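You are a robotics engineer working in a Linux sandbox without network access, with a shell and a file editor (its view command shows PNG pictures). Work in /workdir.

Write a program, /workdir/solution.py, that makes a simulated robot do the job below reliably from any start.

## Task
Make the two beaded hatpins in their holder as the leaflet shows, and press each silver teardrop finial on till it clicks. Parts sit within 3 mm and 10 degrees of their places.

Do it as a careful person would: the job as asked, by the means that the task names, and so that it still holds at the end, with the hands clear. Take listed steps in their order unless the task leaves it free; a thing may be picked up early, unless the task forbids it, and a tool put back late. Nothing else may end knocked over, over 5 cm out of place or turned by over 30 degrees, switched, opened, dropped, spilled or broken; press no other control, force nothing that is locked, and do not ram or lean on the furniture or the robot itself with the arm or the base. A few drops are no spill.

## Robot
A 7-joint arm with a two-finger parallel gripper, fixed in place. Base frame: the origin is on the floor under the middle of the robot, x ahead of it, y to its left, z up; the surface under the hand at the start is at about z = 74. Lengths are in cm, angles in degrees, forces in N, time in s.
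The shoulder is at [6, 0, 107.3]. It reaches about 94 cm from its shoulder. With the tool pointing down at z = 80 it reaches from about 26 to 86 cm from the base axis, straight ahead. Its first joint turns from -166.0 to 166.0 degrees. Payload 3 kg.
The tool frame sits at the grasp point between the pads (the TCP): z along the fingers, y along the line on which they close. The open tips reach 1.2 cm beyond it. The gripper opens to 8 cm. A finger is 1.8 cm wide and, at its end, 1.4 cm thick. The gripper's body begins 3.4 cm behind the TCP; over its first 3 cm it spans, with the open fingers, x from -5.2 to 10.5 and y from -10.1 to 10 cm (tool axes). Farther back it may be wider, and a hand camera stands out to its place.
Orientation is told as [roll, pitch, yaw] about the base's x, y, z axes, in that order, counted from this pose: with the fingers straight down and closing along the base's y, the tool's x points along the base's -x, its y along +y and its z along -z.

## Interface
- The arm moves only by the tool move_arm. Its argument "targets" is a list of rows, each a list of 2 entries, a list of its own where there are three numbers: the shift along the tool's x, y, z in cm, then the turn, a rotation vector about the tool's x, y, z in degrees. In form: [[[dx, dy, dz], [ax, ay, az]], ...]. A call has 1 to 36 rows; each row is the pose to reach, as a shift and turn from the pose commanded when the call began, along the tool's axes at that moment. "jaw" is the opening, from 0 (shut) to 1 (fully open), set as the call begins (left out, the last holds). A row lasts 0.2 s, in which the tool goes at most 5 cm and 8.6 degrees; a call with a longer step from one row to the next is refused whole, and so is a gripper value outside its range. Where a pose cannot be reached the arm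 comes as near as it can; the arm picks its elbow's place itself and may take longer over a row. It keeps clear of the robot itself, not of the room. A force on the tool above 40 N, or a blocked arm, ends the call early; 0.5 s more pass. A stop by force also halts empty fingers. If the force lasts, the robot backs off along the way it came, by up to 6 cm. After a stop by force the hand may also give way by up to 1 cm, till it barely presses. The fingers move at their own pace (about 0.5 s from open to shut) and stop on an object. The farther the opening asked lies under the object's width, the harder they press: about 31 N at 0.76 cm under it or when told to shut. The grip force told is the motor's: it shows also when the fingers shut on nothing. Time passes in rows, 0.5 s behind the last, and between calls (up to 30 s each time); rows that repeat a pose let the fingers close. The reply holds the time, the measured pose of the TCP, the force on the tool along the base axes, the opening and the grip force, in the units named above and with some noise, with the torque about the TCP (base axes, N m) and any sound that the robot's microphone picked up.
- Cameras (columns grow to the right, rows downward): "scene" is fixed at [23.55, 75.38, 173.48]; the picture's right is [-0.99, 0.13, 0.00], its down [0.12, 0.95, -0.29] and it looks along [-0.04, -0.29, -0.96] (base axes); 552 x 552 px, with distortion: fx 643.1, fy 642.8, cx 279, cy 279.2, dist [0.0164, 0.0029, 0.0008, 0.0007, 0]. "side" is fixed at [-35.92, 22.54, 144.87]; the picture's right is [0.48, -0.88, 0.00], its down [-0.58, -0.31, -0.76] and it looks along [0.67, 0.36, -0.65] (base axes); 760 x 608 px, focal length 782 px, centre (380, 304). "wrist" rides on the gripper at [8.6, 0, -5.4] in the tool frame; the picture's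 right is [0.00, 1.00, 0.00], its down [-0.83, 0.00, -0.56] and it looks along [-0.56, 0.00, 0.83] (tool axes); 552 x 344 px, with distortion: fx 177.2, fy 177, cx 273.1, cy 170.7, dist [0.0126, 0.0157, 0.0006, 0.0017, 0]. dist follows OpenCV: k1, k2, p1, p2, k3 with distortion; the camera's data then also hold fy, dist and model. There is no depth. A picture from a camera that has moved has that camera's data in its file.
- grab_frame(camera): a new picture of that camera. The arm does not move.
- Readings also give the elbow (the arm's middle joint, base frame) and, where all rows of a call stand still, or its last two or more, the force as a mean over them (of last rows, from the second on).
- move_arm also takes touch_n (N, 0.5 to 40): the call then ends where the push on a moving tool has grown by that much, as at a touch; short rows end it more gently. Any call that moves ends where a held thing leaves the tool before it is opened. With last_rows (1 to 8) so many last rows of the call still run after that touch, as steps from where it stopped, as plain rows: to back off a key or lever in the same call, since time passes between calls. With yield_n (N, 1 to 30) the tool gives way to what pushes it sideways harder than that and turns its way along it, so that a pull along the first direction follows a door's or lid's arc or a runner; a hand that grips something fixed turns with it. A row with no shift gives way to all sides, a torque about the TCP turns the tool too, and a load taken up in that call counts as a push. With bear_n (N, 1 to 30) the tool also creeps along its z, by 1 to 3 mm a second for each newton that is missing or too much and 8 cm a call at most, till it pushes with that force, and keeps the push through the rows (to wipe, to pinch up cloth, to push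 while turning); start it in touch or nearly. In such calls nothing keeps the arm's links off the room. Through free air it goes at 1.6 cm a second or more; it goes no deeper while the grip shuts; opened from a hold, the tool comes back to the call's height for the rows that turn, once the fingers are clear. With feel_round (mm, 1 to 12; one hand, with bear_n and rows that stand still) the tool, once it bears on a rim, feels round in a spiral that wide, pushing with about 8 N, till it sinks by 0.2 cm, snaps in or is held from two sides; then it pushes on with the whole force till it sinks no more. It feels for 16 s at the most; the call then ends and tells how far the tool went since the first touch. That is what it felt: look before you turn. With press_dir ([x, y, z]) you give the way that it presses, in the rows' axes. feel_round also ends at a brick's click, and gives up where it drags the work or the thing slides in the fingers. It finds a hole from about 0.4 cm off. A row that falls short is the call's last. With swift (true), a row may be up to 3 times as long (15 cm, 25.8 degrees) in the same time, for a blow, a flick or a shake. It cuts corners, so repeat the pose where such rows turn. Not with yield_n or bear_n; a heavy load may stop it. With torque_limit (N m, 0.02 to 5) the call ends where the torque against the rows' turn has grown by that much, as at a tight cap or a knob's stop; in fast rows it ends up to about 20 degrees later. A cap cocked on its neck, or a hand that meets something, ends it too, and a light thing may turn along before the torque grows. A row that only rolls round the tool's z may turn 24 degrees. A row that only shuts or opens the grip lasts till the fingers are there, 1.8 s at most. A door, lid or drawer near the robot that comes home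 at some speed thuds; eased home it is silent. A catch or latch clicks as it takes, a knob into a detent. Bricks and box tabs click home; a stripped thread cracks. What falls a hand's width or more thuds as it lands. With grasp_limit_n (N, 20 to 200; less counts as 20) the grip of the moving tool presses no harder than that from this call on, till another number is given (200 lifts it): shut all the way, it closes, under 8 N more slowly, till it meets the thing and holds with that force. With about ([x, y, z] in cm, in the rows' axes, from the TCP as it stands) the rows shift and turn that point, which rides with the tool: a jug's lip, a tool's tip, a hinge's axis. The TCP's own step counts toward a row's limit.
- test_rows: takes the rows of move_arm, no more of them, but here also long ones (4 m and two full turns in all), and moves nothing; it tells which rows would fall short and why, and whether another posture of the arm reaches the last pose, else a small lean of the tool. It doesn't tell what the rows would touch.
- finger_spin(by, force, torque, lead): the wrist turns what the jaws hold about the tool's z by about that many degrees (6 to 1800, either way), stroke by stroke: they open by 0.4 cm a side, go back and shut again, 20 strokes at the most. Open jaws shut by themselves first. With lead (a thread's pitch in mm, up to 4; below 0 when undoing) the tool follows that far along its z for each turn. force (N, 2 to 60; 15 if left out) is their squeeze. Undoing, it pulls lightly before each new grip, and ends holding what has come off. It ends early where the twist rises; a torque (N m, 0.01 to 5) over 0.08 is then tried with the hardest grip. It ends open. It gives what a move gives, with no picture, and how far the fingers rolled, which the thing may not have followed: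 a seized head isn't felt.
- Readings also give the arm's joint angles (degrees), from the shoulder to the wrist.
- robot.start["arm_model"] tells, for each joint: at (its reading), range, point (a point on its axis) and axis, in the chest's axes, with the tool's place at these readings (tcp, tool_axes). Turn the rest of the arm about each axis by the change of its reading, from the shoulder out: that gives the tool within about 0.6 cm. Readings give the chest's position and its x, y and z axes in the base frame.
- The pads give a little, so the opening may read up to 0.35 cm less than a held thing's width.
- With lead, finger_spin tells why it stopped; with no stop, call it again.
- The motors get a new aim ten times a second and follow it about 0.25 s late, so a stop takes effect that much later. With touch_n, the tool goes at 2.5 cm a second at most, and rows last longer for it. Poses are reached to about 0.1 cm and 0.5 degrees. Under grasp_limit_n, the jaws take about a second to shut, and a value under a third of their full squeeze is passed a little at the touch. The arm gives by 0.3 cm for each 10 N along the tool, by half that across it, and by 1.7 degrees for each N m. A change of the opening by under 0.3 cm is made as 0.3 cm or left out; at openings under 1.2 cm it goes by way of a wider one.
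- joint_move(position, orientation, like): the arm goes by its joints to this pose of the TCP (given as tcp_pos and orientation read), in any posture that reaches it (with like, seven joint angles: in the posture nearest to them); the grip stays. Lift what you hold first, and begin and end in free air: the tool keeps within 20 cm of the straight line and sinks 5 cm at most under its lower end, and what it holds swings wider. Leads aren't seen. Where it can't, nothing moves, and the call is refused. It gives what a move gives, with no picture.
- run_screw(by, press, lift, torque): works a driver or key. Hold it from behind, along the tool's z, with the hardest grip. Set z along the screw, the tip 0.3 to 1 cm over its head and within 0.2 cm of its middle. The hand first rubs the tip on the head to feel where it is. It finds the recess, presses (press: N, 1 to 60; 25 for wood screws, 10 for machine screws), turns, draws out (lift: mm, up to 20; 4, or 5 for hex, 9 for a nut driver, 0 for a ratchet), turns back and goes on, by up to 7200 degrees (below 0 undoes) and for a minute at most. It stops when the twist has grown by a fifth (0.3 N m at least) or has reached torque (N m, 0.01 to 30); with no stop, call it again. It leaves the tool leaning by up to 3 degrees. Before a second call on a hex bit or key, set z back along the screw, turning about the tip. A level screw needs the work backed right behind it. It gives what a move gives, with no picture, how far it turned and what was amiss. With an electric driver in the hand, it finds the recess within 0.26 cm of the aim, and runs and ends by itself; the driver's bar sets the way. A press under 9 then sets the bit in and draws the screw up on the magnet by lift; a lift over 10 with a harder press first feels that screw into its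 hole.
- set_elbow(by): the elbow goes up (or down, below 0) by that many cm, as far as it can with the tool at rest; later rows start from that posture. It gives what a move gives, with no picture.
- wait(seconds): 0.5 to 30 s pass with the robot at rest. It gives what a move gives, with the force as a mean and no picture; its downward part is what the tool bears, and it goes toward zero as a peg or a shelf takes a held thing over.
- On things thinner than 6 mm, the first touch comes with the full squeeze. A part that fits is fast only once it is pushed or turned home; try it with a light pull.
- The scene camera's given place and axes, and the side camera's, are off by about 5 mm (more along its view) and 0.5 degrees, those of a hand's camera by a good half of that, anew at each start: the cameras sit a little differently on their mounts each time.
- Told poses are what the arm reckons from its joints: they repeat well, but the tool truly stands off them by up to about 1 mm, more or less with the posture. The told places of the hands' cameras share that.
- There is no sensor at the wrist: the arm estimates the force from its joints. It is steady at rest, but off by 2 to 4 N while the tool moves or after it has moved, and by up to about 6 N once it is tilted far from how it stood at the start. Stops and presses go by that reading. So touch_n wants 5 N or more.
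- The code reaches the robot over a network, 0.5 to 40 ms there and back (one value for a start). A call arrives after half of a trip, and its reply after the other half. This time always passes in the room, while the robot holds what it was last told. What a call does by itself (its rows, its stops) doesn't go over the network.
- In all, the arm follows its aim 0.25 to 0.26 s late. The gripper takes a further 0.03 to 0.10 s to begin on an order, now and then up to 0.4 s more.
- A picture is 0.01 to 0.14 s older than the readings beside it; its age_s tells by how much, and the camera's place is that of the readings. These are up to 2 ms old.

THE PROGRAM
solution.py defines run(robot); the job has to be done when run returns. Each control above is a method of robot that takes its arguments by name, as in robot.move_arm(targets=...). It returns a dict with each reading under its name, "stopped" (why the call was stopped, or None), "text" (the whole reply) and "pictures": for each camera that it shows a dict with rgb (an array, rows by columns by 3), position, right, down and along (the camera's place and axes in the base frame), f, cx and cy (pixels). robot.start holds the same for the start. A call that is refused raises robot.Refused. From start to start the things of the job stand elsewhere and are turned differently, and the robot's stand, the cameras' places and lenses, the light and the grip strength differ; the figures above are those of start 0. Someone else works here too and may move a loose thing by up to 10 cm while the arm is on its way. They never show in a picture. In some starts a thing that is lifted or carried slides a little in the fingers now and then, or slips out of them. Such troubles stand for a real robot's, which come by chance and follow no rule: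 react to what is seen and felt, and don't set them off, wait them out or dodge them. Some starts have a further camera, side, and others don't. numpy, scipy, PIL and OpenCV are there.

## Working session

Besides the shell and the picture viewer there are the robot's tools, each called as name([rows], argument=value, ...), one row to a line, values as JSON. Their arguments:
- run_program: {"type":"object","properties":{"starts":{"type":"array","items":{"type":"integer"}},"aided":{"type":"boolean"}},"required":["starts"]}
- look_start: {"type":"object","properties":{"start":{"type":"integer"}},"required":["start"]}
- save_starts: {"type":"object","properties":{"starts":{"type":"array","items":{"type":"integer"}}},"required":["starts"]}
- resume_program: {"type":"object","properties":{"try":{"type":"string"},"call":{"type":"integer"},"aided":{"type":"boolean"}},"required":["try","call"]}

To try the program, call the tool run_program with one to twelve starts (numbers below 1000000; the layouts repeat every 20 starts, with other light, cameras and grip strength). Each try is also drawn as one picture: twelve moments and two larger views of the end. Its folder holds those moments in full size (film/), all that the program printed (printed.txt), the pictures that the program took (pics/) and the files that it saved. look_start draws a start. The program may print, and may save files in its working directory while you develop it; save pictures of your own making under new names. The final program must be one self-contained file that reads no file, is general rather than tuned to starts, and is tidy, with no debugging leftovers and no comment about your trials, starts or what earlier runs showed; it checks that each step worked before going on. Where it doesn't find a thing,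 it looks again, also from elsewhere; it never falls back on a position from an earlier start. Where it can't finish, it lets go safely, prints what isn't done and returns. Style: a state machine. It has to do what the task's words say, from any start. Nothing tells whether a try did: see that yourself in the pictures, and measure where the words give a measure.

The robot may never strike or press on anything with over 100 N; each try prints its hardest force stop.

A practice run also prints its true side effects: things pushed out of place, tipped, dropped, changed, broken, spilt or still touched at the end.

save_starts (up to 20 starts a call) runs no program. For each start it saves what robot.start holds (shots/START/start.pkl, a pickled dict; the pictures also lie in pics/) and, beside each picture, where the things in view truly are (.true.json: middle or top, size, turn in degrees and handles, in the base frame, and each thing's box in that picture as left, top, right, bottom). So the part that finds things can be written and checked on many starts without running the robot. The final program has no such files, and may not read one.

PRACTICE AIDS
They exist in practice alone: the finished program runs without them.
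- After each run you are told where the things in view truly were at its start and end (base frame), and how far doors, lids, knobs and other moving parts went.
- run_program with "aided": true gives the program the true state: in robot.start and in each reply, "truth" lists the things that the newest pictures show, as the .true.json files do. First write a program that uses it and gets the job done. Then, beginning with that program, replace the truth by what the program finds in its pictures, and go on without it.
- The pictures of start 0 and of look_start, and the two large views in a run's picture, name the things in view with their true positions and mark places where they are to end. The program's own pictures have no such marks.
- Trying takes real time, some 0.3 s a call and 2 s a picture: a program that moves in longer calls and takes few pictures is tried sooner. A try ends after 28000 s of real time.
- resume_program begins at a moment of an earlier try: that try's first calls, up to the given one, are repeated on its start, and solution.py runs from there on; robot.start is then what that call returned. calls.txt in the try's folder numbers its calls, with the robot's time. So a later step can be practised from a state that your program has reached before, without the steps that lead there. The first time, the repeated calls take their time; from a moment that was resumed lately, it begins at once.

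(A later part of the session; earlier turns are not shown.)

```bash
cd /workdir; cat src/d_space.py src/e_arm.py
```

```text
# ---------------------------------------------------------------------------------------------- free space

def corner_gap(aside, above):
    return np.where((aside > 0) & (above > 0), np.hypot(aside, above), np.maximum(aside, above))


@dataclass
class Column:
    """An upright box with rounded corners; `top` is a height in the base frame."""
    frame: Frame
    half: tuple
    top: float
    radius: float = 0.0

    @classmethod
    def round(cls, place, radius, top):
        return cls(Frame(place, 0.0), (0.0, 0.0), top, radius)

    def aside(self, points):
        beyond = np.abs(self.frame.local(points)[..., :2]) - self.half[:2]
        return np.linalg.norm(np.maximum(beyond, 0), axis=-1) + np.minimum(beyond.max(-1), 0) - self.radius

    def gap(self, points):
        return corner_gap(self.aside(points), points[..., 2] - self.top)

    def blocks(self, eye, points):
        """Which points it hides from an eye."""
        start, ends = self.frame.local(eye), self.frame.local(points)
        high = np.append(np.add(self.half[:2], self.radius), self.top - self.frame.origin[2])
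        low = np.append(-high[:2], -1e3)
        first, second = ((side - start) / (ends - start + 1e-9) for side in (low, high))
        enter, leave = np.minimum(first, second).max(-1), np.maximum(first, second).min(-1)
        return (enter < leave) & (leave > 0) & ((1 - enter) * np.linalg.norm(ends - start, axis=-1) > 0.4)


@dataclass
class Leaflet:
    """The leaflet, leaning back from its bottom edge, and the wall behind it."""
    frame: Frame
    half_width: float
    top: float = np.inf

    def gap(self, points):
        along, across, up = np.moveaxis(self.frame.local(points), -1, 0)
        sine, cosine = np.sin(np.radians(LEAFLET_LEAN)), np.cos(np.radians(LEAFLET_LEAN))
        face = np.maximum(up * sine - across * cosine, up - LEAFLET_LENGTH * cosine)
        return np.minimum(corner_gap(np.abs(along) - self.half_width, face), WALL_BEHIND_LEAFLET - across)


class Clutter:
    """Cells of a chart that hold something other than the kit."""

    def __init__(self, chart, mask, top):
        self.chart, self.top = chart, top
        self.distance = (ndimage.distance_transform_edt(~mask) * chart.cell).astype(np.float32)

    def aside(self, points):
        return View.read(self.distance, self.chart.pixels(points)) - self.chart.cell / 2

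    def gap(self, points):
        return corner_gap(self.aside(points), points[..., 2] - self.top)


class Workspace:
    """What stands on the table: fixtures under their names, loose parts under themselves.

    Nothing overhangs, so the way straight up from a free pose is free as well.
    """

    def __init__(self):
        self.table = NOMINAL_TABLE
        self.floor = NOMINAL_TABLE + TALLEST_PART
        self.things = {}

    def gap(self, points, ignore=(), far=3.0):
        """How far each point is from the nearest thing, up to `far`."""
        flat = points.reshape(-1, 3)
        gap = np.minimum(flat[:, 2] - self.floor, far)
        for name, thing in self.things.items():
            low = flat[:, 2] < thing.top + far
            if name not in ignore and low.any():
                gap[low] = np.minimum(gap[low], thing.gap(flat[low]))
        return gap.reshape(points.shape[:-1])

    def fixtures(self):
        return [thing for name, thing in self.things.items() if isinstance(name, str) and isinstance(thing, Column)]

    def loose(self):
        return [name for name in self.things if not isinstance(name, str)]

    def blocks(self, eye, points):
        """Which points the holder or the pin block hides from an eye."""
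        hidden = np.zeros(points.shape[:-1], bool)
        for thing in self.fixtures():
            if thing.top > self.table + 1 and not thing.radius:
                hidden |= thing.blocks(eye, points)
        return hidden

    def in_sight(self, eyes, target):
        """From which eyes the way to a place is open."""
        blocked = [thing.blocks(eyes, target) for thing in self.fixtures() if thing.aside(target) > 0]
        return ~np.any(blocked + [np.zeros(len(eyes), bool)], 0)

    def support(self, points):
        """The height of what a part would lie on."""
        height = np.full(points.shape[:-1], self.table)
        for thing in self.fixtures():
            if thing.top < self.table + 2:
                height = np.where(thing.aside(points) < 0, np.maximum(height, thing.top), height)
        return height


def box_points(x, y, z, step):
    """Points on the faces of a box that spans the three given ranges."""
    points = lattice(*(np.linspace(low, high, int(np.ceil(abs(high - low) / step)) + 1) for low, high in (x, y, z)))
    return points[np.any((points == points.min(0)) | (points == points.max(0)), 1)]


def finger_boxes(opening):
    """The two fingertips, then the two thicker roots."""
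    inner = opening / 2
    tips = [((-FINGER_HALF_WIDTH, FINGER_HALF_WIDTH), (side * inner, side * (inner + FINGER_THICKNESS)),
             (-0.8, FINGER_TIP)) for side in (-1, 1)]
    return tips + [((-1.1, 1.1), (side * inner, side * (inner + 2.8)), (PALM, -0.8)) for side in (-1, 1)]


def finger_points(opening):
    return np.vstack([box_points(*box, step=0.65) for box in finger_boxes(opening)])


HAND_BODY = np.vstack([
    box_points((-2.2, 2.2), (-10.2, 10.2), (-9.0, PALM), 1.15),
    box_points((-2.6, 2.6), (-10.2, 10.2), (-15.5, -9.0), 2.2),
    box_points((-5.2, -2.2), (-2.0, 2.0), (-9.0, -5.0), 1.0),
    box_points((7.4, 10.6), (-1.4, 1.4), (-8.2, -4.5), 1.1),
    box_points((3.0, 6.6), (-1.0, 1.0), (-10.2, -6.6), 1.2),
    [radius * heading(angle) + depth * UP for angle in range(0, 360, 15)
     for radius, depth in ((3.3, -9.5), (4.5, -9.5), (4.5, -11), (4.5, -12.5), (4.5, -14), (4.8, -16))]])


# ---------------------------------------------------------------------------------------------- the arm

class Kinematics:
    """The chain of joints, from the model that the robot gives at the start."""

    def __init__(self, start):
        model, chest = start["arm_model"], np.array(start["chest axes"], float)
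        self.rest = np.array(model["at"], float)
        self.low, self.high = np.array(model["range"], float).T + [[JOINT_MARGIN], [-JOINT_MARGIN]]
        self.points = np.array(model["point"]) @ chest + start["chest position"]
        self.hinges = unit(np.array(model["axis"]) @ chest)
        self.skews = np.cross(np.eye(3), self.hinges[:, None])
        self.tool = Pose(np.array(model["tcp"]) @ chest + start["chest position"],
                         Rotation.from_matrix((np.array(model["tool_axes"]) @ chest).T).as_matrix())
        self.shoulder = self.points[0]
        wrist = self.tool.local(self.points[5])
        self.wrist_depth, self.wrist_offset = -wrist[2], np.hypot(*wrist[:2])

    def forward(self, joints):
        """The tool's pose, and a point and the direction of each joint's axis."""
        angles = np.radians(joints - self.rest)[:, None, None]
        turns = np.eye(3) + np.sin(angles) * self.skews + (1 - np.cos(angles)) * self.skews @ self.skews
        rotation, shift = np.eye(3), np.zeros(3)
        points, hinges = np.empty((2, 7, 3))
        for i, point in enumerate(self.points):
            points[i], hinges[i] = rotation @ point + shift, rotation @ self.hinges[i]
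            rotation = rotation @ turns[i]
            shift = points[i] - rotation @ point
        return Pose(rotation @ self.tool.position + shift, rotation @ self.tool.axes, joints), points, hinges

    def links(self, joints):
        """Centres of balls that cover the forearm and the wrist."""
        pose, points, _ = self.forward(joints)
        return np.vstack([np.linspace(points[3], points[5], 6), pose.world(-self.wrist_depth * UP)])

    def stretch(self, positions, axes):
        """The least distance from shoulder to wrist with which poses can be reached."""
        shoulder = np.einsum("...i,...ij->...j", self.shoulder - positions, axes)
        return np.hypot(np.hypot(shoulder[..., 0], shoulder[..., 1]) - self.wrist_offset,
                        shoulder[..., 2] + self.wrist_depth)

    def solve(self, pose, joints):
        """Joint angles for a pose, found from a first guess and kept off the limits; None if there are none."""
        for step in range(45):
            now, points, hinges = self.forward(joints)
            error = np.append((pose.position - now.position) / 30,
                              Rotation.from_matrix(pose.axes @ now.axes.T).as_rotvec())
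            if step > 14 and np.abs(error).max() < 1e-3:
                return joints
            jacobian = np.hstack([np.cross(hinges, now.position - points) / 30, hinges]).T
            inverse = jacobian.T @ np.linalg.inv(jacobian @ jacobian.T + 2e-3 * np.eye(6))
            used = self.range_used(joints)
            wish = -0.3 * used ** 7 - 0.3 * used * (np.arange(7) == 2)
            change = inverse @ error + (wish - inverse @ jacobian @ wish) * (step < 25)
            joints = np.clip(joints + np.degrees(change) / max(1, np.abs(change).max() / 0.4), self.low, self.high)
        return None

    def range_used(self, joints):
        return (2 * joints - self.low - self.high) / (self.high - self.low)

    def postures(self, pose):
        """Elbow-up postures for a pose whose wrist is well bent."""
        swing = bearing(pose.world(-self.wrist_depth * UP) - self.shoulder)
        for twist in (0, 100, -100):
            guess = np.array([swing, 20, 0, 115, twist, 50, 0.0])
            near = self.forward(guess)[0].axes.T @ pose.axes
            roll = np.degrees(np.arctan2(near[1, 0] - near[0, 1], near[0, 0] + near[1, 1]))
            middle = (self.low[6] + self.high[6]) / 2
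            guess[6] = np.clip((roll - middle + 180) % 360 - 180 + middle, self.low[6], self.high[6])
            joints = self.solve(pose, guess)
            if joints is not None and abs(joints[2]) < 60 and joints[5] > 12:
                yield joints


class Arm:
    """Planned and guarded motions of the robot, and its wrist camera."""

    def __init__(self, robot, space):
        self.robot, self.space = robot, space
        self.reading = robot.start
        self.kinematics = Kinematics(robot.start)
        told = View(robot.start["pictures"]["wrist"])
        self.lever = (told.eye - self.pose.position) @ told.axes
        self.camera = self.pose.local(told.eye)
        self.mount = np.zeros(6)
        self.load = np.zeros((0, 3))        # points of the held part, in the tool's axes
        self.grip = None                    # the opening at which it is held

    @property
    def pose(self):
        axes = Rotation.from_euler("xyz", self.reading["orientation"], degrees=True).as_matrix() @ FINGERS_DOWN
        return Pose(np.array(self.reading["tcp_pos"], float), axes, np.array(self.reading["joint angles"], float))

    @property
    def opening(self):
        return self.reading["opening"]

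    @property
    def force(self):
        return np.array(self.reading.get("mean force", self.reading["ft_force"]), float)

    def look(self):
        """A wrist picture, placed by the tool's readings and with the hand masked out."""
        picture = self.robot.grab_frame(camera="wrist")["pictures"]["wrist"]
        place = self.pose.position + View(picture).axes @ self.lever
        view = View(dict(picture, position=place), self.mount)
        view.tool, view.space = self.pose, self.space
        for box in finger_boxes(self.opening) + [((-2.2, 2.2), (-10.2, 10.2), (-5.0, PALM))]:
            pixels = view.project(view.tool.world(box_points(*box, step=1.5)))
            cv2.fillConvexPoly(view.hidden, cv2.convexHull(np.round(pixels).astype(np.int32)), 1.0)
        return view

    # Single calls.

    def call(self, control, **arguments):
        """Returns whether the call was stopped.  Raises if a held part has left the fingers."""
        try:
            self.reading = control(**arguments)
        except self.robot.Refused as refusal:
            raise Trouble(f"the robot refused a move ({refusal})") from refusal
        if self.grip is not None and self.opening < min(0.6 * self.grip, self.grip - 0.1):
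            self.let_go_of_load()
            raise Trouble("the part slipped out of the fingers")
        return bool(self.reading["stopped"])

    def let_go_of_load(self):
        self.load, self.grip = np.zeros((0, 3)), None

    def move(self, goal, step=2.5, **options):
        """One straight move, with `step` cm to a row."""
        shift = self.pose.local(goal.position)
        twist = Rotation.from_matrix(self.pose.axes.T @ goal.axes).as_rotvec(degrees=True)
        count = int(np.clip(np.ceil(max(np.linalg.norm(shift) / step, np.linalg.norm(twist) / 6)), 1, 34))
        rows = [[(shift * k / count).tolist(), (twist * k / count).tolist()] for k in range(1, count + 1)]
        return self.call(self.robot.move_arm, targets=rows + rows[-1:] * 2, **options)

    def set_jaw(self, opening):
        self.let_go_of_load()
        self.call(self.robot.move_arm, targets=[[[0, 0, 0], [0, 0, 0]]] * 3, jaw=min(opening / WIDE_OPEN, 1.0))

    # Motions.

    def settle(self, goal, tolerance=0.07):
        """Move through free air, again while the tool falls short."""
        for _ in range(4):
            pose = self.pose
            if np.linalg.norm(goal.position - pose.position) + 4 * np.linalg.norm(goal.axes - pose.axes) \
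                    < tolerance + 0.03:
                return
            self.move(goal)
        if np.linalg.norm(goal.position - self.pose.position) > tolerance + 0.5:
            raise Trouble("the arm does not reach its pose")

    def lower(self, goal):
        """Go down through air that should be free, ready to stop at a touch."""
        for _ in range(2):
            if not self.move(goal, step=1.5, touch_n=FREE_AIR_TOUCH):
                return
            self.settle(self.pose.raised(1.0), 0.3)
        raise Trouble("the hand met something on its way down")

    def hand_points(self, opening):
        return np.vstack([HAND_BODY, finger_points(opening), self.load])

    def links_free(self, joints):
        return self.space.gap(self.kinematics.links(joints), far=LINK_RADIUS + 1).min() > LINK_RADIUS

    def way_free(self, first, last):
        """Whether the arm can go straight by its joints from one posture to another."""
        points = self.hand_points(self.opening)
        count = 2 + int(np.abs(last - first) @ [0.6, 0.6, 0.4, 0.4, 0.2, 0.2, 0.12])
        way = np.linspace(first, last, count)
        for joints in way[np.argsort(-np.abs(np.arange(count) - count / 2), kind="stable")]:
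            pose = self.kinematics.forward(joints)[0]
            if self.space.gap(pose.world(points)).min() < TRAVEL_GAP or not self.links_free(joints):
                return False
        return True

    def travel(self, goal):
        """Straight up, across at the lowest free height, and straight down to a planned pose."""
        start = self.pose
        for height in np.arange(min(start.position[2], goal.position[2]), self.space.table + 45, 1.5):
            first, last = (pose.raised(max(0.0, height - pose.position[2])) for pose in (start, goal))
            if min(self.space.gap(pose.world(self.hand_points(self.opening))).min()
                   for pose in (first, last)) < TRAVEL_GAP:
                continue
            first.joints, last.joints = (self.kinematics.solve(pose, pose.joints) for pose in (first, last))
            if first.joints is not None and last.joints is not None and self.way_free(first.joints, last.joints):
                break
        else:
            raise Trouble("no free way for the arm")
        if first.position[2] > start.position[2] + 0.1:
            self.settle(first, 0.4)
        orientation = Rotation.from_matrix(last.axes @ FINGERS_DOWN).as_euler("xyz", degrees=True)
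        if self.call(self.robot.joint_move, position=last.position.tolist(), orientation=orientation.tolist(),
                     like=last.joints.tolist()):
            raise Trouble("the arm was stopped on its way")
        if last.position[2] > goal.position[2] + 0.1:
            self.lower(goal)

    # Planning.

    def choose(self, positions, axes, costs, points, least_gap, ignore=()):
        """The index and the planned pose of the best candidate that keeps `points` free and is within reach."""
        stretch = self.kinematics.stretch(positions, axes)
        costs = costs + 0.4 * np.maximum(stretch - (FULL_STRETCH - 4), 0)
        order = [i for i in np.argsort(costs) if stretch[i] < FULL_STRETCH and np.isfinite(costs[i])]
        best, lowest = None, np.inf
        for i in order:
            if costs[i] >= lowest:
                break
            pose = Pose(positions[i], axes[i])
            gap = self.space.gap(pose.world(points), ignore).min()
            cost = costs[i] + 1.5 * max(0.0, least_gap + 1.0 - gap)
            if gap < least_gap or cost >= lowest:
                continue
            pose.joints = next(filter(self.links_free, self.kinematics.postures(pose)), None)
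            if pose.joints is not None:
                cost += 1.5 * np.abs(self.kinematics.range_used(pose.joints)).max() ** 8
                if cost < lowest:
                    best, lowest = (i, pose), cost
        return best

    def look_at(self, target, yaw, slant, distance, tilt=0.0, leeway=20):
        """Take a picture of a place from about the given direction and distance, or from as near as is free."""
        options = lattice(span(leeway, 10), [0, -15, 15], [0, 15, 30, -12], [0, 2, 4, 7, 10, 14])
        axes = np.array([attitude(yaw + a, tilt + t) for a, _, t, _ in options])
        slants = np.radians(slant + options[:, 1:2])
        backwards = -np.array([heading(yaw + a) for a in options[:, 0]])
        eyes = target + (distance + options[:, 3:]) * (np.sin(slants) * backwards + np.cos(slants) * UP)
        costs = np.abs(options) @ [0.03, 0.05, 0.03, 0.35] + 0.1 * np.maximum(-tilt - options[:, 2], 0)
        costs[~self.space.in_sight(eyes, target - 0.3 * UP)] = np.inf
        costs[slant + options[:, 1] + tilt + options[:, 2] > 55] = np.inf
        chosen = self.choose(eyes - axes @ self.camera, axes, costs, self.hand_points(self.opening), TRAVEL_GAP)
        if chosen is None:
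            return None
        self.travel(chosen[1])
        return self.look()
```

```bash
cd /workdir; cat src/f_fit.py
```

```text
# ---------------------------------------------------------------------------------------------- outlines

COARSE, FINE = 1.2, 0.5                 # blur in pixels
CHANCE_EDGE = 0.15                      # what an outline scores where nothing is


def circles(axes, count):
    """Points of a unit circle round each axis, and its tangents there."""
    first, second = (side[:, None] for side in cross_axes(axes))
    angles = np.linspace(0, 2 * np.pi, count, endpoint=False)[:, None]
    return np.cos(angles) * first + np.sin(angles) * second, np.cos(angles) * second - np.sin(angles) * first


class Socket:
    """The brass ring of a socket."""

    @staticmethod
    def outline(axes, sight):
        ring, tangents = circles(axes, 32)
        return ring * SOCKET_RADIUS, tangents, np.full(ring.shape[:2], 1 / 32)


class Turned:
    """A convex part that is round about its axis.

    `profile` holds pairs of a height over its middle and a radius, `rests` the angles from upright at which it
    usually lies.
    """
    normals, spokes = (circles(UP[None], count)[0][0, :, :2] for count in (72, 32))

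    def __init__(self, profile, mouth=0.0, two_sided=True, rests=(0, 90, 180)):
        profile = np.array(profile, float)
        self.heights, self.radii = (np.vstack([profile * [-1, 1], profile]) if two_sided else profile).T
        self.bottom, self.top, self.radius = self.heights.min(), self.heights.max(), self.radii.max()
        self.mouth, self.two_sided, self.rests = mouth, two_sided, rests

    def surface(self, axes, count=24):
        rings = self.radii[:, None, None] * circles(axes, count)[0][:, None]
        return (rings + self.heights[:, None, None] * axes[:, None, None]).reshape(len(axes), -1, 3)

    def lift(self, axes):
        """How high its middle lies over the surface that it rests on."""
        rise = np.clip(axes[..., 2:], -1, 1)
        return (self.radii * np.sqrt(1 - rise ** 2) - self.heights * rise).max(-1)

    def silhouette(self, axes, sight):
        depth, ray = np.linalg.norm(sight), unit(sight)
        plane = np.array(cross_axes(ray))
        surface = self.surface(axes)
        flat = surface @ plane.T * (depth / (depth + surface @ ray))[..., None]
        cosines = np.maximum(self.spokes @ self.normals.T, 1e-3)
        reach = (flat @ self.normals.T).max(1)[:, None] / cosines
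        tangents = np.cross(ray, self.normals[reach.argmin(-1)] @ plane)
        return reach.min(-1)[..., None] * (self.spokes @ plane), tangents, np.full(reach.shape[:2], 1 / 32)

    def outline(self, axes, sight):
        """Points of the outline and of the bore's mouth as seen along `sight`, with tangents and weights."""
        facing = -axes @ unit(sight)
        end = np.where((facing > 0) & self.two_sided, self.top, self.bottom)
        shown = np.clip((facing * np.sign(end) - 0.3) / 0.35, 0, 1)
        ring, tangents = circles(axes, 16)
        mouth = (self.mouth * ring + (end[:, None] * axes)[:, None], tangents, np.outer(shown, np.full(16, 0.5 / 16)))
        return tuple(np.concatenate(pair, 1) for pair in zip(self.silhouette(axes, sight), mouth))


class Pin(Turned):
    """A thin shaft with a collar; its middle is the collar's."""

    def __init__(self):
        super().__init__([(PIN_FOOT, PIN_RADIUS), (-0.37, 0.5), (0.37, 0.5), (PIN_TIP, PIN_RADIUS)],
                         two_sided=False, rests=(84, 93))
        self.collar = Turned([(0.37, 0.5)])
        self.shaft = np.append(np.linspace(PIN_FOOT + 0.3, -0.8, 12), np.linspace(0.9, PIN_TIP - 0.5, 20))

    def silhouette(self, axes, sight):
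        return self.collar.silhouette(axes, sight)

    def outline(self, axes, sight):
        middle = self.shaft[:, None] * axes[:, None]
        aside = PIN_RADIUS * unit(np.cross(axes, sight))[:, None]
        points, tangents, weights = self.silhouette(axes, sight)
        points = np.concatenate([middle + aside, middle - aside, points], 1)
        tangents = np.concatenate([np.repeat(axes[:, None], 64, 1), tangents], 1)
        return points, tangents, np.concatenate([np.full((len(axes), 64), 1 / 64), weights / 2], 1)


FLUTED = Turned([(0.1, 0.7), (0.3, 0.68), (0.43, 0.63)], mouth=0.28)
FACETED = Turned([(0.3, 1.07), (0.7, 0.9), (0.99, 0.55)], mouth=0.27)
PEARL = Turned([(0.12, 0.8), (0.35, 0.76), (0.55, 0.63), (0.69, 0.39)], mouth=0.27)
BARREL = Turned([(0.15, 0.69), (0.5, 0.64), (0.79, 0.55)], mouth=0.27)
TEARDROP = Turned([(-0.59, 0.48), (-0.3, 0.58), (0.3, 0.58), (0.7, 0.45), (1.22, 0.15), (1.3, 0.05)],
                  mouth=0.3, two_sided=False, rests=(90, 111))
PIN = Pin()


@dataclass
class Fit:
    centre: np.ndarray
    axis: np.ndarray
    score: float = 0.0


def match(shape, view, centres, axes, shifts, blur):
    """How well the outline of a shape agrees with the edges in a view, for each axis and each shift."""
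    centre = centres.mean(0)
    points, tangents, weights = shape.outline(axes, centre - view.eye)
    points = points + centres[:, None]
    pixels = view.project(points)
    courses = unit(view.project(points + 0.02 * tangents) - pixels)
    weights = weights * view.sees(points)
    slopes = np.array([view.project(points + 0.1 * way) - pixels for way in np.eye(3)], np.float32) / 0.1
    edges = view.edges(pixels.astype(np.float32) + np.tensordot(shifts.astype(np.float32), slopes, 1), courses, blur)
    return np.einsum("sak,ak->as", edges - CHANCE_EDGE, weights.astype(np.float32))


def matches(shape, views, centres, axes, shifts, blur, penalty=None):
    """The best fit for each of the axes, best first.  `penalty` rates how unlikely centres and axes are."""
    centres = np.broadcast_to(centres, axes.shape)
    scores = np.mean([match(shape, view, centres, axes, shifts, blur) for view in views], 0)
    if penalty:
        scores -= penalty(centres[:, None] + shifts, axes[:, None])
    fits = [Fit(centre + shifts[row.argmax()], axis, float(row.max())) for centre, axis, row in zip(centres, axes, scores)]
    return sorted(fits, key=lambda fit: -fit.score)


def refine(shape, views, fit, penalty=None, steps=(0.08, 0.06, 0.04, 0.02), swing=130.0, ways=np.eye(3)):
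    """Improve a fit in ever smaller steps along `ways`, turning its axis by `swing` degrees to a cm of step."""
    for step in steps:
        leans = np.vstack([np.zeros(3), circles(fit.axis[None], 8)[0][0]]) if swing else np.zeros((1, 3))
        axes = unit(fit.axis + np.radians(swing * step) * leans)
        shifts = lattice(*[span(2 * step, step)] * len(ways)) @ ways
        fit = matches(shape, views, fit.centre, axes, shifts, FINE, penalty)[0]
    return fit


def directions(inclinations, step):
    """Axes at the given angles from upright, about `step` degrees apart."""
    return np.array([turn(2, yaw) @ turn(1, lean)[:, 2] for lean in inclinations for yaw in
                     np.linspace(0, 360, max(1, round(360 * np.sin(np.radians(lean)) / step)), endpoint=False)])


def fit_standing_pin(views, place, leeway):
    fit = matches(PIN, views, place, directions((0, 1.3, 2.6), 1.3), level_shifts(leeway, 0.07), FINE)[0]
    return refine(PIN, views, fit, steps=(0.06, 0.04, 0.03, 0.02), swing=12, ways=np.eye(3)[:2])


def tint(shape, views, fit):
    """A part's colour, and how much brighter it is than its surroundings (all as logarithms)."""
    inner, rises = [], []
    for view in views:
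        points = shape.silhouette(fit.axis[None], fit.centre - view.eye)[0][0]
        seen = view.sees(fit.centre + 0.65 * points)
        if seen.sum() > 10:
            inner.append(np.median(view.colour(fit.centre + 0.65 * points[seen]), 0))
            rises.append(inner[-1][1] - np.median(view.colour(fit.centre + points + 0.5 * unit(points))[:, 1]))
    return (np.mean(inner, 0), np.mean(rises)) if inner else (np.zeros(3), 0.0)


def fit_resting(shape, views, place, space, leeway=0.8, thorough=True):
    """The pose of a part that lies near a place on the table or on a board."""
    levels = np.unique(space.support(place + level_shifts(leeway + 0.4, 0.4)))

    def penalty(centres, axes):
        over = centres[..., 2] - shape.lift(axes)
        off = np.abs(over[..., None] - levels).min(-1)
        lean = np.degrees(np.arccos(np.clip(axes[..., 2], -1, 1)))
        odd = np.abs(lean[..., None] - shape.rests).min(-1)
        propped = (over > levels.min()) & (over < levels.max())
        rare = 0.02 * (np.abs(lean - shape.rests[0]) > 12)
        return 0.25 * np.where(propped, np.minimum(off, 0.12), off) + 0.004 * np.minimum(odd, 10) + rare

    if thorough:
        axes = directions((0, 25, 48, 70, 90), 22) if shape.two_sided else directions((0, 70, 90, 110), 15)
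    else:
        axes = directions((0, 90), 45) if shape.two_sided else directions((90,), 22.5)
    fits = []
    for level in levels:
        centres = np.append(place[:2], level) + np.outer(shape.lift(axes), UP)
        fits += matches(shape, views, centres, axes, level_shifts(leeway, 0.1 if thorough else 0.15), COARSE, penalty)
    starts = []
    for fit in sorted(fits, key=lambda fit: -fit.score):
        if len(starts) < (5 if thorough else 2) and all(angle_between(fit.axis, start.axis) > 30 for start in starts):
            starts.append(fit)
    steps = (0.08, 0.06, 0.04, 0.02) if thorough else (0.06,)
    fit = max((refine(shape, views, start, penalty, steps) for start in starts), key=lambda fit: fit.score)
    if shape.two_sided and fit.axis[2] < 0:
        fit.axis = -fit.axis
    return fit


def level_shifts(half, step):
    return lattice(span(half, step), span(half, step), [0.0])


def fit_socket(view, place, leeway):
    fit = matches(Socket, [view], place, UP[None], level_shifts(leeway, 0.08), COARSE)[0]
    return refine(Socket, [view], fit, steps=(0.05, 0.02, 0.008), swing=0, ways=np.eye(3)[:2])


def calibrate(views, sockets):
    """The camera's mount and the places of the sockets that agree best with the views; and the misfit in cm."""
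    mount = np.zeros(6)
    for leeway in (1.0, 0.3):
        seen = [(view, k, fit_socket(view, sockets[k], leeway)) for view in views for k in (0, 1)]
        least = 0.6 * np.median([fit.score for _, _, fit in seen])
        seen = [(view, k, view.project(fit.centre)) for view, k, fit in seen if fit.score > least]

        def misfits(values):
            places = values[6:].reshape(2, 3)
            for view in views:
                view.correct(values[:6])
            rows = [(view.project(places[k]) - pixel) / view.focal * np.linalg.norm(places[k] - view.eye)
                    for view, k, pixel in seen]
            return np.concatenate(rows + [0.06 * values[:3], 3 * values[3:6], [places[0, 2] - places[1, 2]]])

        result = least_squares(misfits, np.append(mount, sockets), loss="soft_l1", f_scale=0.04)
        mount, sockets = result.x[:6], result.x[6:].reshape(2, 3)
        misfit = np.sqrt(np.mean(misfits(result.x)[:2 * len(seen)] ** 2))
    return mount, sockets, misfit
```

```bash
cd /workdir; cat src/g_chart.py src/y_job.py
```

```text
# ---------------------------------------------------------------------------------------------- the table

def rim(half, sides=((0, 1), (0, -1), (1, 1), (1, -1))):
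    """Points just inside and just outside the chosen sides of a rectangle."""
    inside, outside = [], []
    for k, sign in sides:
        for offset in (0.1, 0.3, 0.5):
            points = np.zeros((len(span(half[1 - k] - 0.5, 0.4)), 2))
            points[:, 1 - k] = span(half[1 - k] - 0.5, 0.4)
            inside.append(points + sign * (half[k] - offset) * np.eye(2)[k])
            outside.append(points + sign * (half[k] + offset) * np.eye(2)[k])
    return np.vstack(inside), np.vstack(outside)


class Chart:
    """The table round the holder as seen from above, drawn from several pictures."""
    cell = 0.2
    corner = np.array([-48.0, -27.0])

    def __init__(self, frame, views, space):
        self.frame, self.views, self.space = frame, views, space
        self.along, self.across = np.meshgrid(*(np.arange(low, -low, self.cell) for low in self.corner))
        self.points = frame.at(self.along, self.across, BOARD_HEIGHT)
        colours = np.array([view.colour(self.points) for view in views])
        usable = self.usable(self.points)
        middle = usable & (np.abs(self.along) < 30) & (np.abs(self.across + 5) < 15)
        self.cloth = np.median(colours[middle], 0)
        warmth = (colours - self.cloth) @ np.float32([1, 0, -1])
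        self.warm = np.clip((np.where(usable, warmth, np.inf).min(0) - 0.04) / 0.1, 0, 1).astype(np.float32)
        self.warm[~usable.any(0)] = 0.5

    def pixels(self, points):
        return (self.frame.local(points)[..., :2] - self.corner) / self.cell

    def usable(self, points):
        """For each view, the points that it shows about as steeply as the best view does."""
        aside = np.array([np.where(view.sees(points), np.linalg.norm((points - view.eye)[..., :2], axis=-1), np.inf)
                          for view in self.views])
        return aside < np.clip(aside.min(0) + 8, 22, 40)

    def find_outline(self, inside, outside, yaws, allowed):
        """The frame in which the points `inside` are most unlike the table and those `outside` most like it."""
        points = np.vstack([inside, outside])
        weights = np.repeat([1 / len(inside), -1 / len(outside)], [len(inside), len(outside)])
        reach = int(np.linalg.norm(points, axis=1).max() / self.cell) + 2
        best = (-np.inf, None)
        for yaw in yaws:
            cells = np.round(points @ turn(2, yaw)[:2, :2].T / self.cell).astype(int) + reach
            kernel = np.zeros((2 * reach + 1,) * 2, np.float32)
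            np.add.at(kernel, (cells[:, 1], cells[:, 0]), weights)
            scores = np.where(allowed, cv2.filter2D(self.warm, -1, kernel, borderType=cv2.BORDER_REPLICATE), -1)
            if scores.max() > best[0]:
                cell = np.unravel_index(scores.argmax(), scores.shape)
                best = (scores.max(), Frame(self.points[cell] - BOARD_HEIGHT * UP, self.frame.yaw + yaw))
        for step in (0.12, 0.04):
            frames = [Frame(best[1].at(a, b), best[1].yaw + c)
                      for a, b, c in lattice(span(2 * step, step), span(2 * step, step), span(12 * step, 4 * step))]
            scores = [View.read(self.warm, self.pixels(frame.at(*points.T))) @ weights for frame in frames]
            best = (max(scores), frames[np.argmax(scores)])
        return best

    def find_leaflet(self):
        inside, outside = rim((LEAFLET_HALF_WIDTH, 0.0), [(1, -1)])
        ends = lattice([-1, 1], span(1.5, 0.1) + LEAFLET_HALF_WIDTH + 1.7)
        outside = np.vstack([outside, np.stack([ends[:, 0] * ends[:, 1], np.full(len(ends), 0.4)], -1)])
        score, frame = self.find_outline(inside, outside, span(15, 1.5), (self.across > 7) & (np.abs(self.along) < 20))
        return frame if score > 0.5 else None

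    def find_board(self, half, other=None):
        allowed = ~other.covers(self.points, BEAD_BOARD, 3) if other else np.ones(self.warm.shape, bool)
        score, frame = self.find_outline(*rim(half), np.arange(-90, 90, 2.5), allowed)
        return frame if score > 0.5 else None

    def find_pin_board(self, bead_board):
        """The pin board's frame, turned so that its wooden block lies on the positive side."""
        frame = self.find_board(PIN_BOARD, bead_board)
        if frame is None:
            return None

        def woodiness(board):
            top = board.at(*(lattice([-4, -1, 0, 1, 4], [-0.8, 0, 0.8]) + [0, PIN_BLOCK_OFFSET]).T, PIN_BLOCK[2])
            return np.mean([view.colour(point) @ [1, 0, -1] for view, usable in zip(self.views, self.usable(top))
                            for point in top[usable]] or [0])

        return max((frame, Frame(frame.origin, frame.yaw + 180)), key=woodiness)

    def find_clutter(self):
        """Large patches that are neither table nor one of the fixtures known to the workspace."""
        regions, _ = ndimage.label(cv2.blur(self.warm, (3, 3)) < 0.55)
        mask = (regions == 0) | (np.bincount(regions.ravel())[regions] * self.cell ** 2 < 150)
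        mask &= self.space.things["leaflet"].gap(self.points) > 1.0
        for thing in self.space.fixtures():
            mask &= thing.aside(self.points) > 1.0
        return cv2.morphologyEx(mask.astype(np.uint8), cv2.MORPH_OPEN, np.ones((15, 15), np.uint8)) > 0

    def find_blobs(self, most=24):
        """Places with edges all round them at about a bead's radius."""
        points = self.points.copy()
        points[..., 2] = self.space.support(points) + 0.7
        angles = np.arange(0, 180, 22.5)
        usable, total = self.usable(points), np.zeros(self.warm.shape)
        for view, seen in zip(self.views, usable):
            pixels = view.project(points).astype(np.float32)
            down, right = np.gradient(pixels, axis=(0, 1))
            spokes = []
            for cosine, sine, _ in map(heading, angles):
                edges = view.edges(pixels, unit(cosine * down - sine * right), FINE).astype(np.float32)
                spoke = np.zeros((13, 13), np.uint8)
                cv2.line(spoke, *(np.round(6 + r * np.array([cosine, sine])).astype(int).tolist() for r in (2.6, 6)), 1)
                spokes += [cv2.dilate(edges, spoke), cv2.dilate(edges, spoke[::-1, ::-1].copy())]
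            total += np.sort(spokes, 0)[:9].mean(0) * seen
        score = cv2.blur(total / (usable.sum(0) + 0.2), (3, 3))
        score[self.space.gap(points, self.space.loose()) < 0.4] = 0
        return [points[tuple(peak)] for peak in local_peaks(score, 9, 0.1, most)]


# ---------------------------------------------------------------------------------------------- the job

# Looks at the sockets: (shift along the holder, yaw from straight on, slant from straight down, tilt of the tool).
CALIBRATION_LOOKS = [(0, 0, 20, 0), (3, 0, 35, -5), (-3, 0, 0, 30), (0, 60, 5, 25), (0, 80, 30, 0),
                     (0, 0, 35, 15), (0, -60, 5, 25), (0, -80, 30, 0)]
# Where the camera stands for the survey, along the holder and toward the leaflet.
SURVEY_PLACES = [(0, -13), (-22, -13), (-22, 3), (0, 3), (22, 3), (22, -13)]
SURVEY_HEIGHT = 25.0


class Job:
    def __init__(self, robot):
        self.robot = robot
        self.space = Workspace()
        self.arm = Arm(robot, self.space)
        self.holder = None
        self.sockets = None

    def set_holder(self, sockets):
        """Take the holder's frame from its sockets: along it to the right, across it away from the robot."""
        middle = sockets.mean(0)
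        if np.cross(sockets[1] - sockets[0], middle)[2] < 0:
            sockets = sockets[::-1]
        table = self.space.table = middle[2] - HOLDER_BLOCK[2]
        self.sockets = sockets
        self.holder = Frame(np.append(middle[:2], table), bearing(sockets[1] - sockets[0]))
        self.space.things["holder"] = Column(self.holder, HOLDER_BLOCK, table + HOLDER_BLOCK[2])
        self.space.things["holder base"] = Column(self.holder, HOLDER_BASE, table + HOLDER_BASE[2])
        self.space.things["leaflet"] = Leaflet(Frame(self.holder.at(0, 10), self.holder.yaw), np.inf)

    def find_holder(self):
        """Look round from above the robot's side of the table until two pictures agree on the sockets."""
        sightings = [find_sockets(View(picture))[:3] for name, picture in self.robot.start["pictures"].items()
                     if name != "wrist"]
        hints = sorted(sum(sightings, []), key=lambda pair: -pair[0])
        first = bearing(hints[0][1].mean(0) if hints else self.arm.pose.position)
        for swing in (0, -12, 12, -25, 25, -38, 38, -52, 52, -70, 70, -90, 90, -115, 115):
            pose = Pose(48 * heading(first + swing) + (NOMINAL_TABLE + 30) * UP, attitude(first + swing, 5))
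            pose.joints = next(self.arm.kinematics.postures(pose), None)
            if pose.joints is None:
                continue
            self.arm.travel(pose)
            pairs = find_sockets(self.arm.look())[:3]
            for _, places in pairs:
                if any(min(np.abs(other - places).max(), np.abs(other[::-1] - places).max()) < 2.0
                       for earlier in sightings for _, other in earlier):
                    self.set_holder(places)
                    return
            sightings.append(pairs)
        raise Trouble("the holder was not found")

    def calibrate(self):
        views = [self.arm.look_at(self.holder.at(along, 0, HOLDER_BLOCK[2]), self.holder.yaw + 90 + yaw, slant, 16, tilt)
                 for along, yaw, slant, tilt in CALIBRATION_LOOKS]
        views = [view for view in views if view]
        pairs = find_sockets(views[0])
        if pairs and np.linalg.norm(pairs[0][1].mean(0) - self.sockets.mean(0)) < 3:
            self.set_holder(pairs[0][1])
        mount, sockets, misfit = calibrate(views, self.sockets)
        print("calib", len(views), np.round(mount[:3], 2), np.round(np.degrees(mount[3:]), 2), np.round(sockets, 2), round(misfit, 3))
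        self.arm.mount = mount
        self.set_holder(sockets)

    def survey_views(self):
        views = []
        for along, across in SURVEY_PLACES:
            for share in (1.0, 0.8, 0.6):
                place = self.holder.at(along * share, across - 15 * (1 - share), 6)
                view = self.arm.look_at(place, self.holder.yaw + 90, 0, SURVEY_HEIGHT - 6, 20)
                if view:
                    views.append(view)
                    break
        return views

    def chart_table(self, views):
        """Enter the leaflet, the boards and the clutter in the workspace."""
        space, table = self.space, self.space.table
        for name in ("bead board", "pin board", "pin block", "clutter"):
            space.things.pop(name, None)
        chart = Chart(self.holder, views, space)
        leaflet = chart.find_leaflet()
        if leaflet:
            space.things["leaflet"] = Leaflet(leaflet, LEAFLET_HALF_WIDTH + 1)
        bead_board = chart.find_board(BEAD_BOARD)
        if bead_board:
            space.things["bead board"] = Column(bead_board, BEAD_BOARD, table + BOARD_HEIGHT)
        self.pin_board = chart.find_pin_board(bead_board)
        if self.pin_board is None:
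            raise Trouble("the pin board was not found")
        block = Frame(self.pin_board.at(0, PIN_BLOCK_OFFSET), self.pin_board.yaw)
        space.things["pin board"] = Column(self.pin_board, PIN_BOARD, table + BOARD_HEIGHT)
        space.things["pin block"] = Column(block, PIN_BLOCK, table + PIN_BLOCK[2])
        space.things["clutter"] = Clutter(chart, chart.find_clutter(), table + CLUTTER_HEIGHT)
        space.floor = table
        return chart
```

```bash
cd /workdir; cat dev.py t4.py t5.py t6.py solution.py
```

```text
"""Development wrapper: records every reply."""
import sys,pickle,inspect,traceback,time,numpy as np,cv2
class Rec:
    def __init__(s,robot):
        s._r=robot; s.start=robot.start; s.Refused=robot.Refused; s.log=[]; s.pics=[]; s.last=robot.start; s.truth=robot.start.get('truth'); s.tag=None; s.n=0
    def __getattr__(s,name):
        f=getattr(s._r,name)
        def g(**kw):
            st=[x.function for x in inspect.stack(0)[1:12] if x.filename.endswith(('hatpin.py','solution.py'))]
            r=f(**kw); s.n+=1
            if name=='grab_frame':
                (cam,p),=r['pictures'].items(); q=dict(p); q['rgb']=cv2.imencode('.png',p['rgb'])[1]
                s.truth=r.get('truth'); s.pics.append(dict(n=s.n,cam=cam,pic=q,stack=st,tag=s.tag,truth=s.truth,state={k:s.last[k] for k in ('tcp_pos','orientation','joint angles','opening','clock')}))
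            elif 'tcp_pos' in r:
                s.last=r; s.log.append(dict(n=s.n,name=name,stack=st,kw={k:(v if k!='targets' else (len(v),np.round(v[-1],2).tolist())) for k,v in kw.items()},r={k:v for k,v in r.items() if k not in('pictures','text','truth')}))
            return r
        return g
    def save(s):
        pickle.dump(dict(start=s.start,log=s.log,pics=s.pics,extra=s.__dict__.get('extra')),open('rec.pkl','wb'))
def load(path):
    import glob
    if isinstance(path,int): path=glob.glob(f'/workdir/runs/{path:03d}_*')[0]
    d=pickle.load(open(path+'/rec.pkl','rb')); d['path']=path
    return d
def view(d,p,mount=None,space=None):
    import hatpin as H
    class R: start=d['start']; Refused=Exception
    a=H.Arm(R,space); a.reading=p['state']; a.mount=d['extra']['mount'] if mount is None else mount
    q=dict(p['pic']); q['rgb']=cv2.imdecode(q['rgb'],1)
    R.grab_frame=lambda camera:{'pictures':{'wrist':q}}
    return a.look()
import sys,time,glob; sys.path.insert(0,'/workdir')
from hatpin import *; import dev; from mont import *
def mkjob(d):
    class R: start=d['start']; Refused=Exception
    j=Job(R); j.set_holder(d['extra']['sockets']); j.arm.mount=d['extra']['mount']; return j
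def alltruth(ps):
    out=[]
    for p in ps:
        for t in p['truth'] or []:
            if not any(o['name']==t['name'] and np.linalg.norm(np.subtract(o['centre'],t['centre']))<.3 for o in out): out.append(t)
    return out
def survey_pics(d):
    ps=[]
    for p in d['pics']:
        if 'survey_views' in p['stack']: ps.append(p)
        elif ps: break
    return ps
PARTS=('fluted bead','faceted bead','glass pearl','barrel bead','teardrop finial','spare green bead')
if __name__=='__main__':
  ims=[]
  for path in sys.argv[1:]:
    d=dev.load(path); j=mkjob(d); ps=survey_pics(d); V=[dev.view(d,p,space=j.space) for p in ps]; T=alltruth(ps)
    t=time.time(); ch=j.chart_table(V); t1=time.time(); B=ch.find_blobs(); print(path[9:],round(time.time()-t1,1),len(B),end='')
    off=[np.array(x['centre'])-j.holder.origin for x in T if 'holder' in x['name']][0]*[1,1,0]
    for n in ('bead board','pin board'):
        x=[x for x in T if x['name']==n][0]; f=j.space.things[n].frame; pass
    x=[x for x in T if 'hatpin leaflet' in x['name']][0]; f=j.space.things['leaflet'].frame
    rk=[]
    for x in T:
        if x['name'] in PARTS:
            e=np.linalg.norm((np.array(B)+off-x['centre'])[:,:2],axis=1); rk.append(f"{x['name'][:4]}#{e.argmin()}:{e.min():.1f}")
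    print('  ',' '.join(rk))
    us=ch.usable(ch.points); col=np.array([View.read(v.picture['rgb'],v.project(ch.points)) for v in V]); im=((col*us[...,None]).sum(0)/np.maximum(us.sum(0),1)[...,None]).astype(np.uint8)[...,::-1].copy()
    w=cv2.cvtColor((ch.warm*200).astype(np.uint8),cv2.COLOR_GRAY2BGR); w[j.space.things['clutter'].distance==0,0]=255
    for th in j.space.fixtures():
        c=th.frame.at(np.array([1,1,-1,-1])*th.half[0],np.array([1,-1,-1,1])*th.half[1]); cv2.polylines(w,[np.int32(ch.pixels(c))],True,(0,255,0))
    cv2.polylines(w,[np.int32(ch.pixels(f.at(np.array([-21.3,21.3]),0)))],True,(0,0,255))
    for b in B: cv2.circle(im,np.int32(np.round(ch.pixels(b))).tolist(),8,(0,0,255),1)
    ims+=[im[::-1],w[::-1]]
  mont(ims,4 if len(ims)>4 else 2,'v/a.png',None if len(ims)>4 else (864,486))
from t4 import *
import vlib
def groups(d):
    G={}
    for p in d['pics']:
        if p['tag']: G.setdefault((p['tag'][0],tuple(p['tag'][1])),[]).append(p)
    return G
def offset(d):
    j=mkjob(d); T=alltruth(d['pics']); return [np.array(x['centre'])-j.holder.origin for x in T if 'holder' in x['name']][0]*[1,1,0]
def chip(v,c,half=1.5,n=96):
    s=unit(c-v.eye); e1=unit(np.cross(s,UP)); e2=np.cross(s,e1); g=np.linspace(-half,half,n); X,Y=np.meshgrid(g,g)
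    uv=v.project(c+X[...,None]*e1+Y[...,None]*e2).astype(np.float32)
    im=cv2.remap(v.picture['rgb'],uv,None,cv2.INTER_CUBIC)
    return (255*(im[...,::-1]/255.)**0.7).astype(np.uint8).copy(),(lambda P:((((lambda q:np.stack([q@e1,q@e2],-1)/(q@s)[...,None])(P-v.eye))*np.linalg.norm(c-v.eye)+half)*(n-1)/(2*half)))
if __name__=='__main__':
    ims=[]
    for st in (1,4,5,10,11,19):
        d=dev.load(f'runs/010_start{st}'); off=offset(d)
        for (n,c),ps in sorted(groups(d).items()):
            if n!='hatpin': ims+=[chip(dev.view(d,p),np.array(c)-off,n=88)[0] for p in (ps+ps)[:2]]
    mont(ims,20,'v/b.png')
from t5 import *
import hatpin as H, pickle, os
SH={'fluted bead':FLUTED,'faceted bead':FACETED,'glass pearl':PEARL,'barrel bead':BARREL,'teardrop finial':TEARDROP}
def cases(paths):
    for path in paths:
        d=dev.load(path); off=offset(d); j=mkjob(d); j.chart_table([dev.view(d,p,space=j.space) for p in survey_pics(d)])
        for (n,c),ps in sorted(groups(d).items()):
            ts=[[t for t in p['truth'] if t['name']==n and np.linalg.norm(np.subtract(t['centre'],c))<.3] for p in ps]
            if all(ts): yield path.split('start')[-1],n,ts[0][0],np.array(c)-off,[dev.view(d,p,space=j.space) for p in ps],j,ps
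def draw(v,sh,f,c,n=88):
    im,pr=chip(v,c,n=n); P,_,W=sh.outline(f.axis[None],f.centre-v.eye)
    for q,w in zip(pr(P[0]+f.centre),W[0]):
        if w>0 and 0<=min(q) and max(q)<n-1: im[int(round(q[1])),int(round(q[0]))]=(0,255,0)
    return im
if __name__=='__main__':
    rng=np.random.default_rng(0); R={}; ims=[]; t0=time.time()
    for st,n,t,c,V,j,ps in cases(sorted(glob.glob('runs/010_*'))):
        if n not in SH:
            b=j.pin_board; q=min(b.at(np.array([-2.8,2.8]),PIN_BLOCK_OFFSET,COLLAR_STORED),key=lambda q:np.linalg.norm(q-c)); f=fit_standing_pin(V,q,0.5)
            R.setdefault(n,[]).append([*(f.centre+f.axis*1.37-c),angle_between(f.axis,UP),np.linalg.norm(f.centre-q),f.score]); continue
        sh=SH[n]; f=fit_resting(sh,V,c+np.r_[rng.uniform(-.4,.4,2),0],j.space)
        mid=f.centre+f.axis*(sh.top+sh.bottom)/2; e=mid-c; lean=angle_between(f.axis,UP); tt=t['tilt'] if not sh.two_sided else min(t['tilt'],180-t['tilt'])
        dy=(bearing(f.axis)-t['yaw']+45)%90-45 if tt>20 else 0
        R.setdefault(n,[]).append([*e,lean-tt,dy,f.score])
        if np.linalg.norm(e)>.17 or abs(lean-tt)>8 or t['tilt'] not in (0,90) or f.score<.1:
            print(st,n,np.round(e,2),round(lean),t['tilt'],round(dy),round(f.score,2)); ims+=[draw(v,sh,f,c,120) for v in (V+V)[:3]]
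    for n,r in R.items(): r=np.array(r); print(n,len(r),np.round(r.mean(0),2),np.round(r.std(0),2),round(r[:,-1].min(),2))
    mont(ims,15,'v/b.png'); print(time.time()-t0)
import sys,traceback,time
sys.path.insert(0,'/workdir')
import dev, hatpin as H, numpy as np
from t4 import alltruth,PARTS
def run(robot):
    r=dev.Rec(robot); j=H.Job(r); t=time.process_time()
    try:
        j.find_holder(); j.calibrate(); v=j.survey_views(); j.chart_table(v)
        T=alltruth(r.pics); miss=0
        for k,x in enumerate(T):
            if x['name']=='hatpin': j.space.things['pin%d'%k]=H.Column.round(np.array(x['centre']),0.6,86.7)
        for k,x in enumerate(T):
            c=np.array(x['centre']); y0=H.bearing(c-j.arm.kinematics.shoulder); r.tag=(x['name'],x['centre'])
            if x['name'] in PARTS[:5]:
                for dy,sl in ((-60,35),(0,15),(60,35)): miss+=j.arm.look_at(c,y0+dy,sl,14) is None
            if x['name']=='hatpin':
                for dy,sl in ((-45,40),(45,40)): miss+=j.arm.look_at(c+[0,0,1.5],y0+dy,sl,14,through=['pin%d'%k]) is None
        print(len(r.pics),miss,round(time.process_time()-t))
    except Exception: traceback.print_exc(file=sys.stdout)
    r.extra=dict(mount=j.arm.mount,sockets=j.sockets); r.save()
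```

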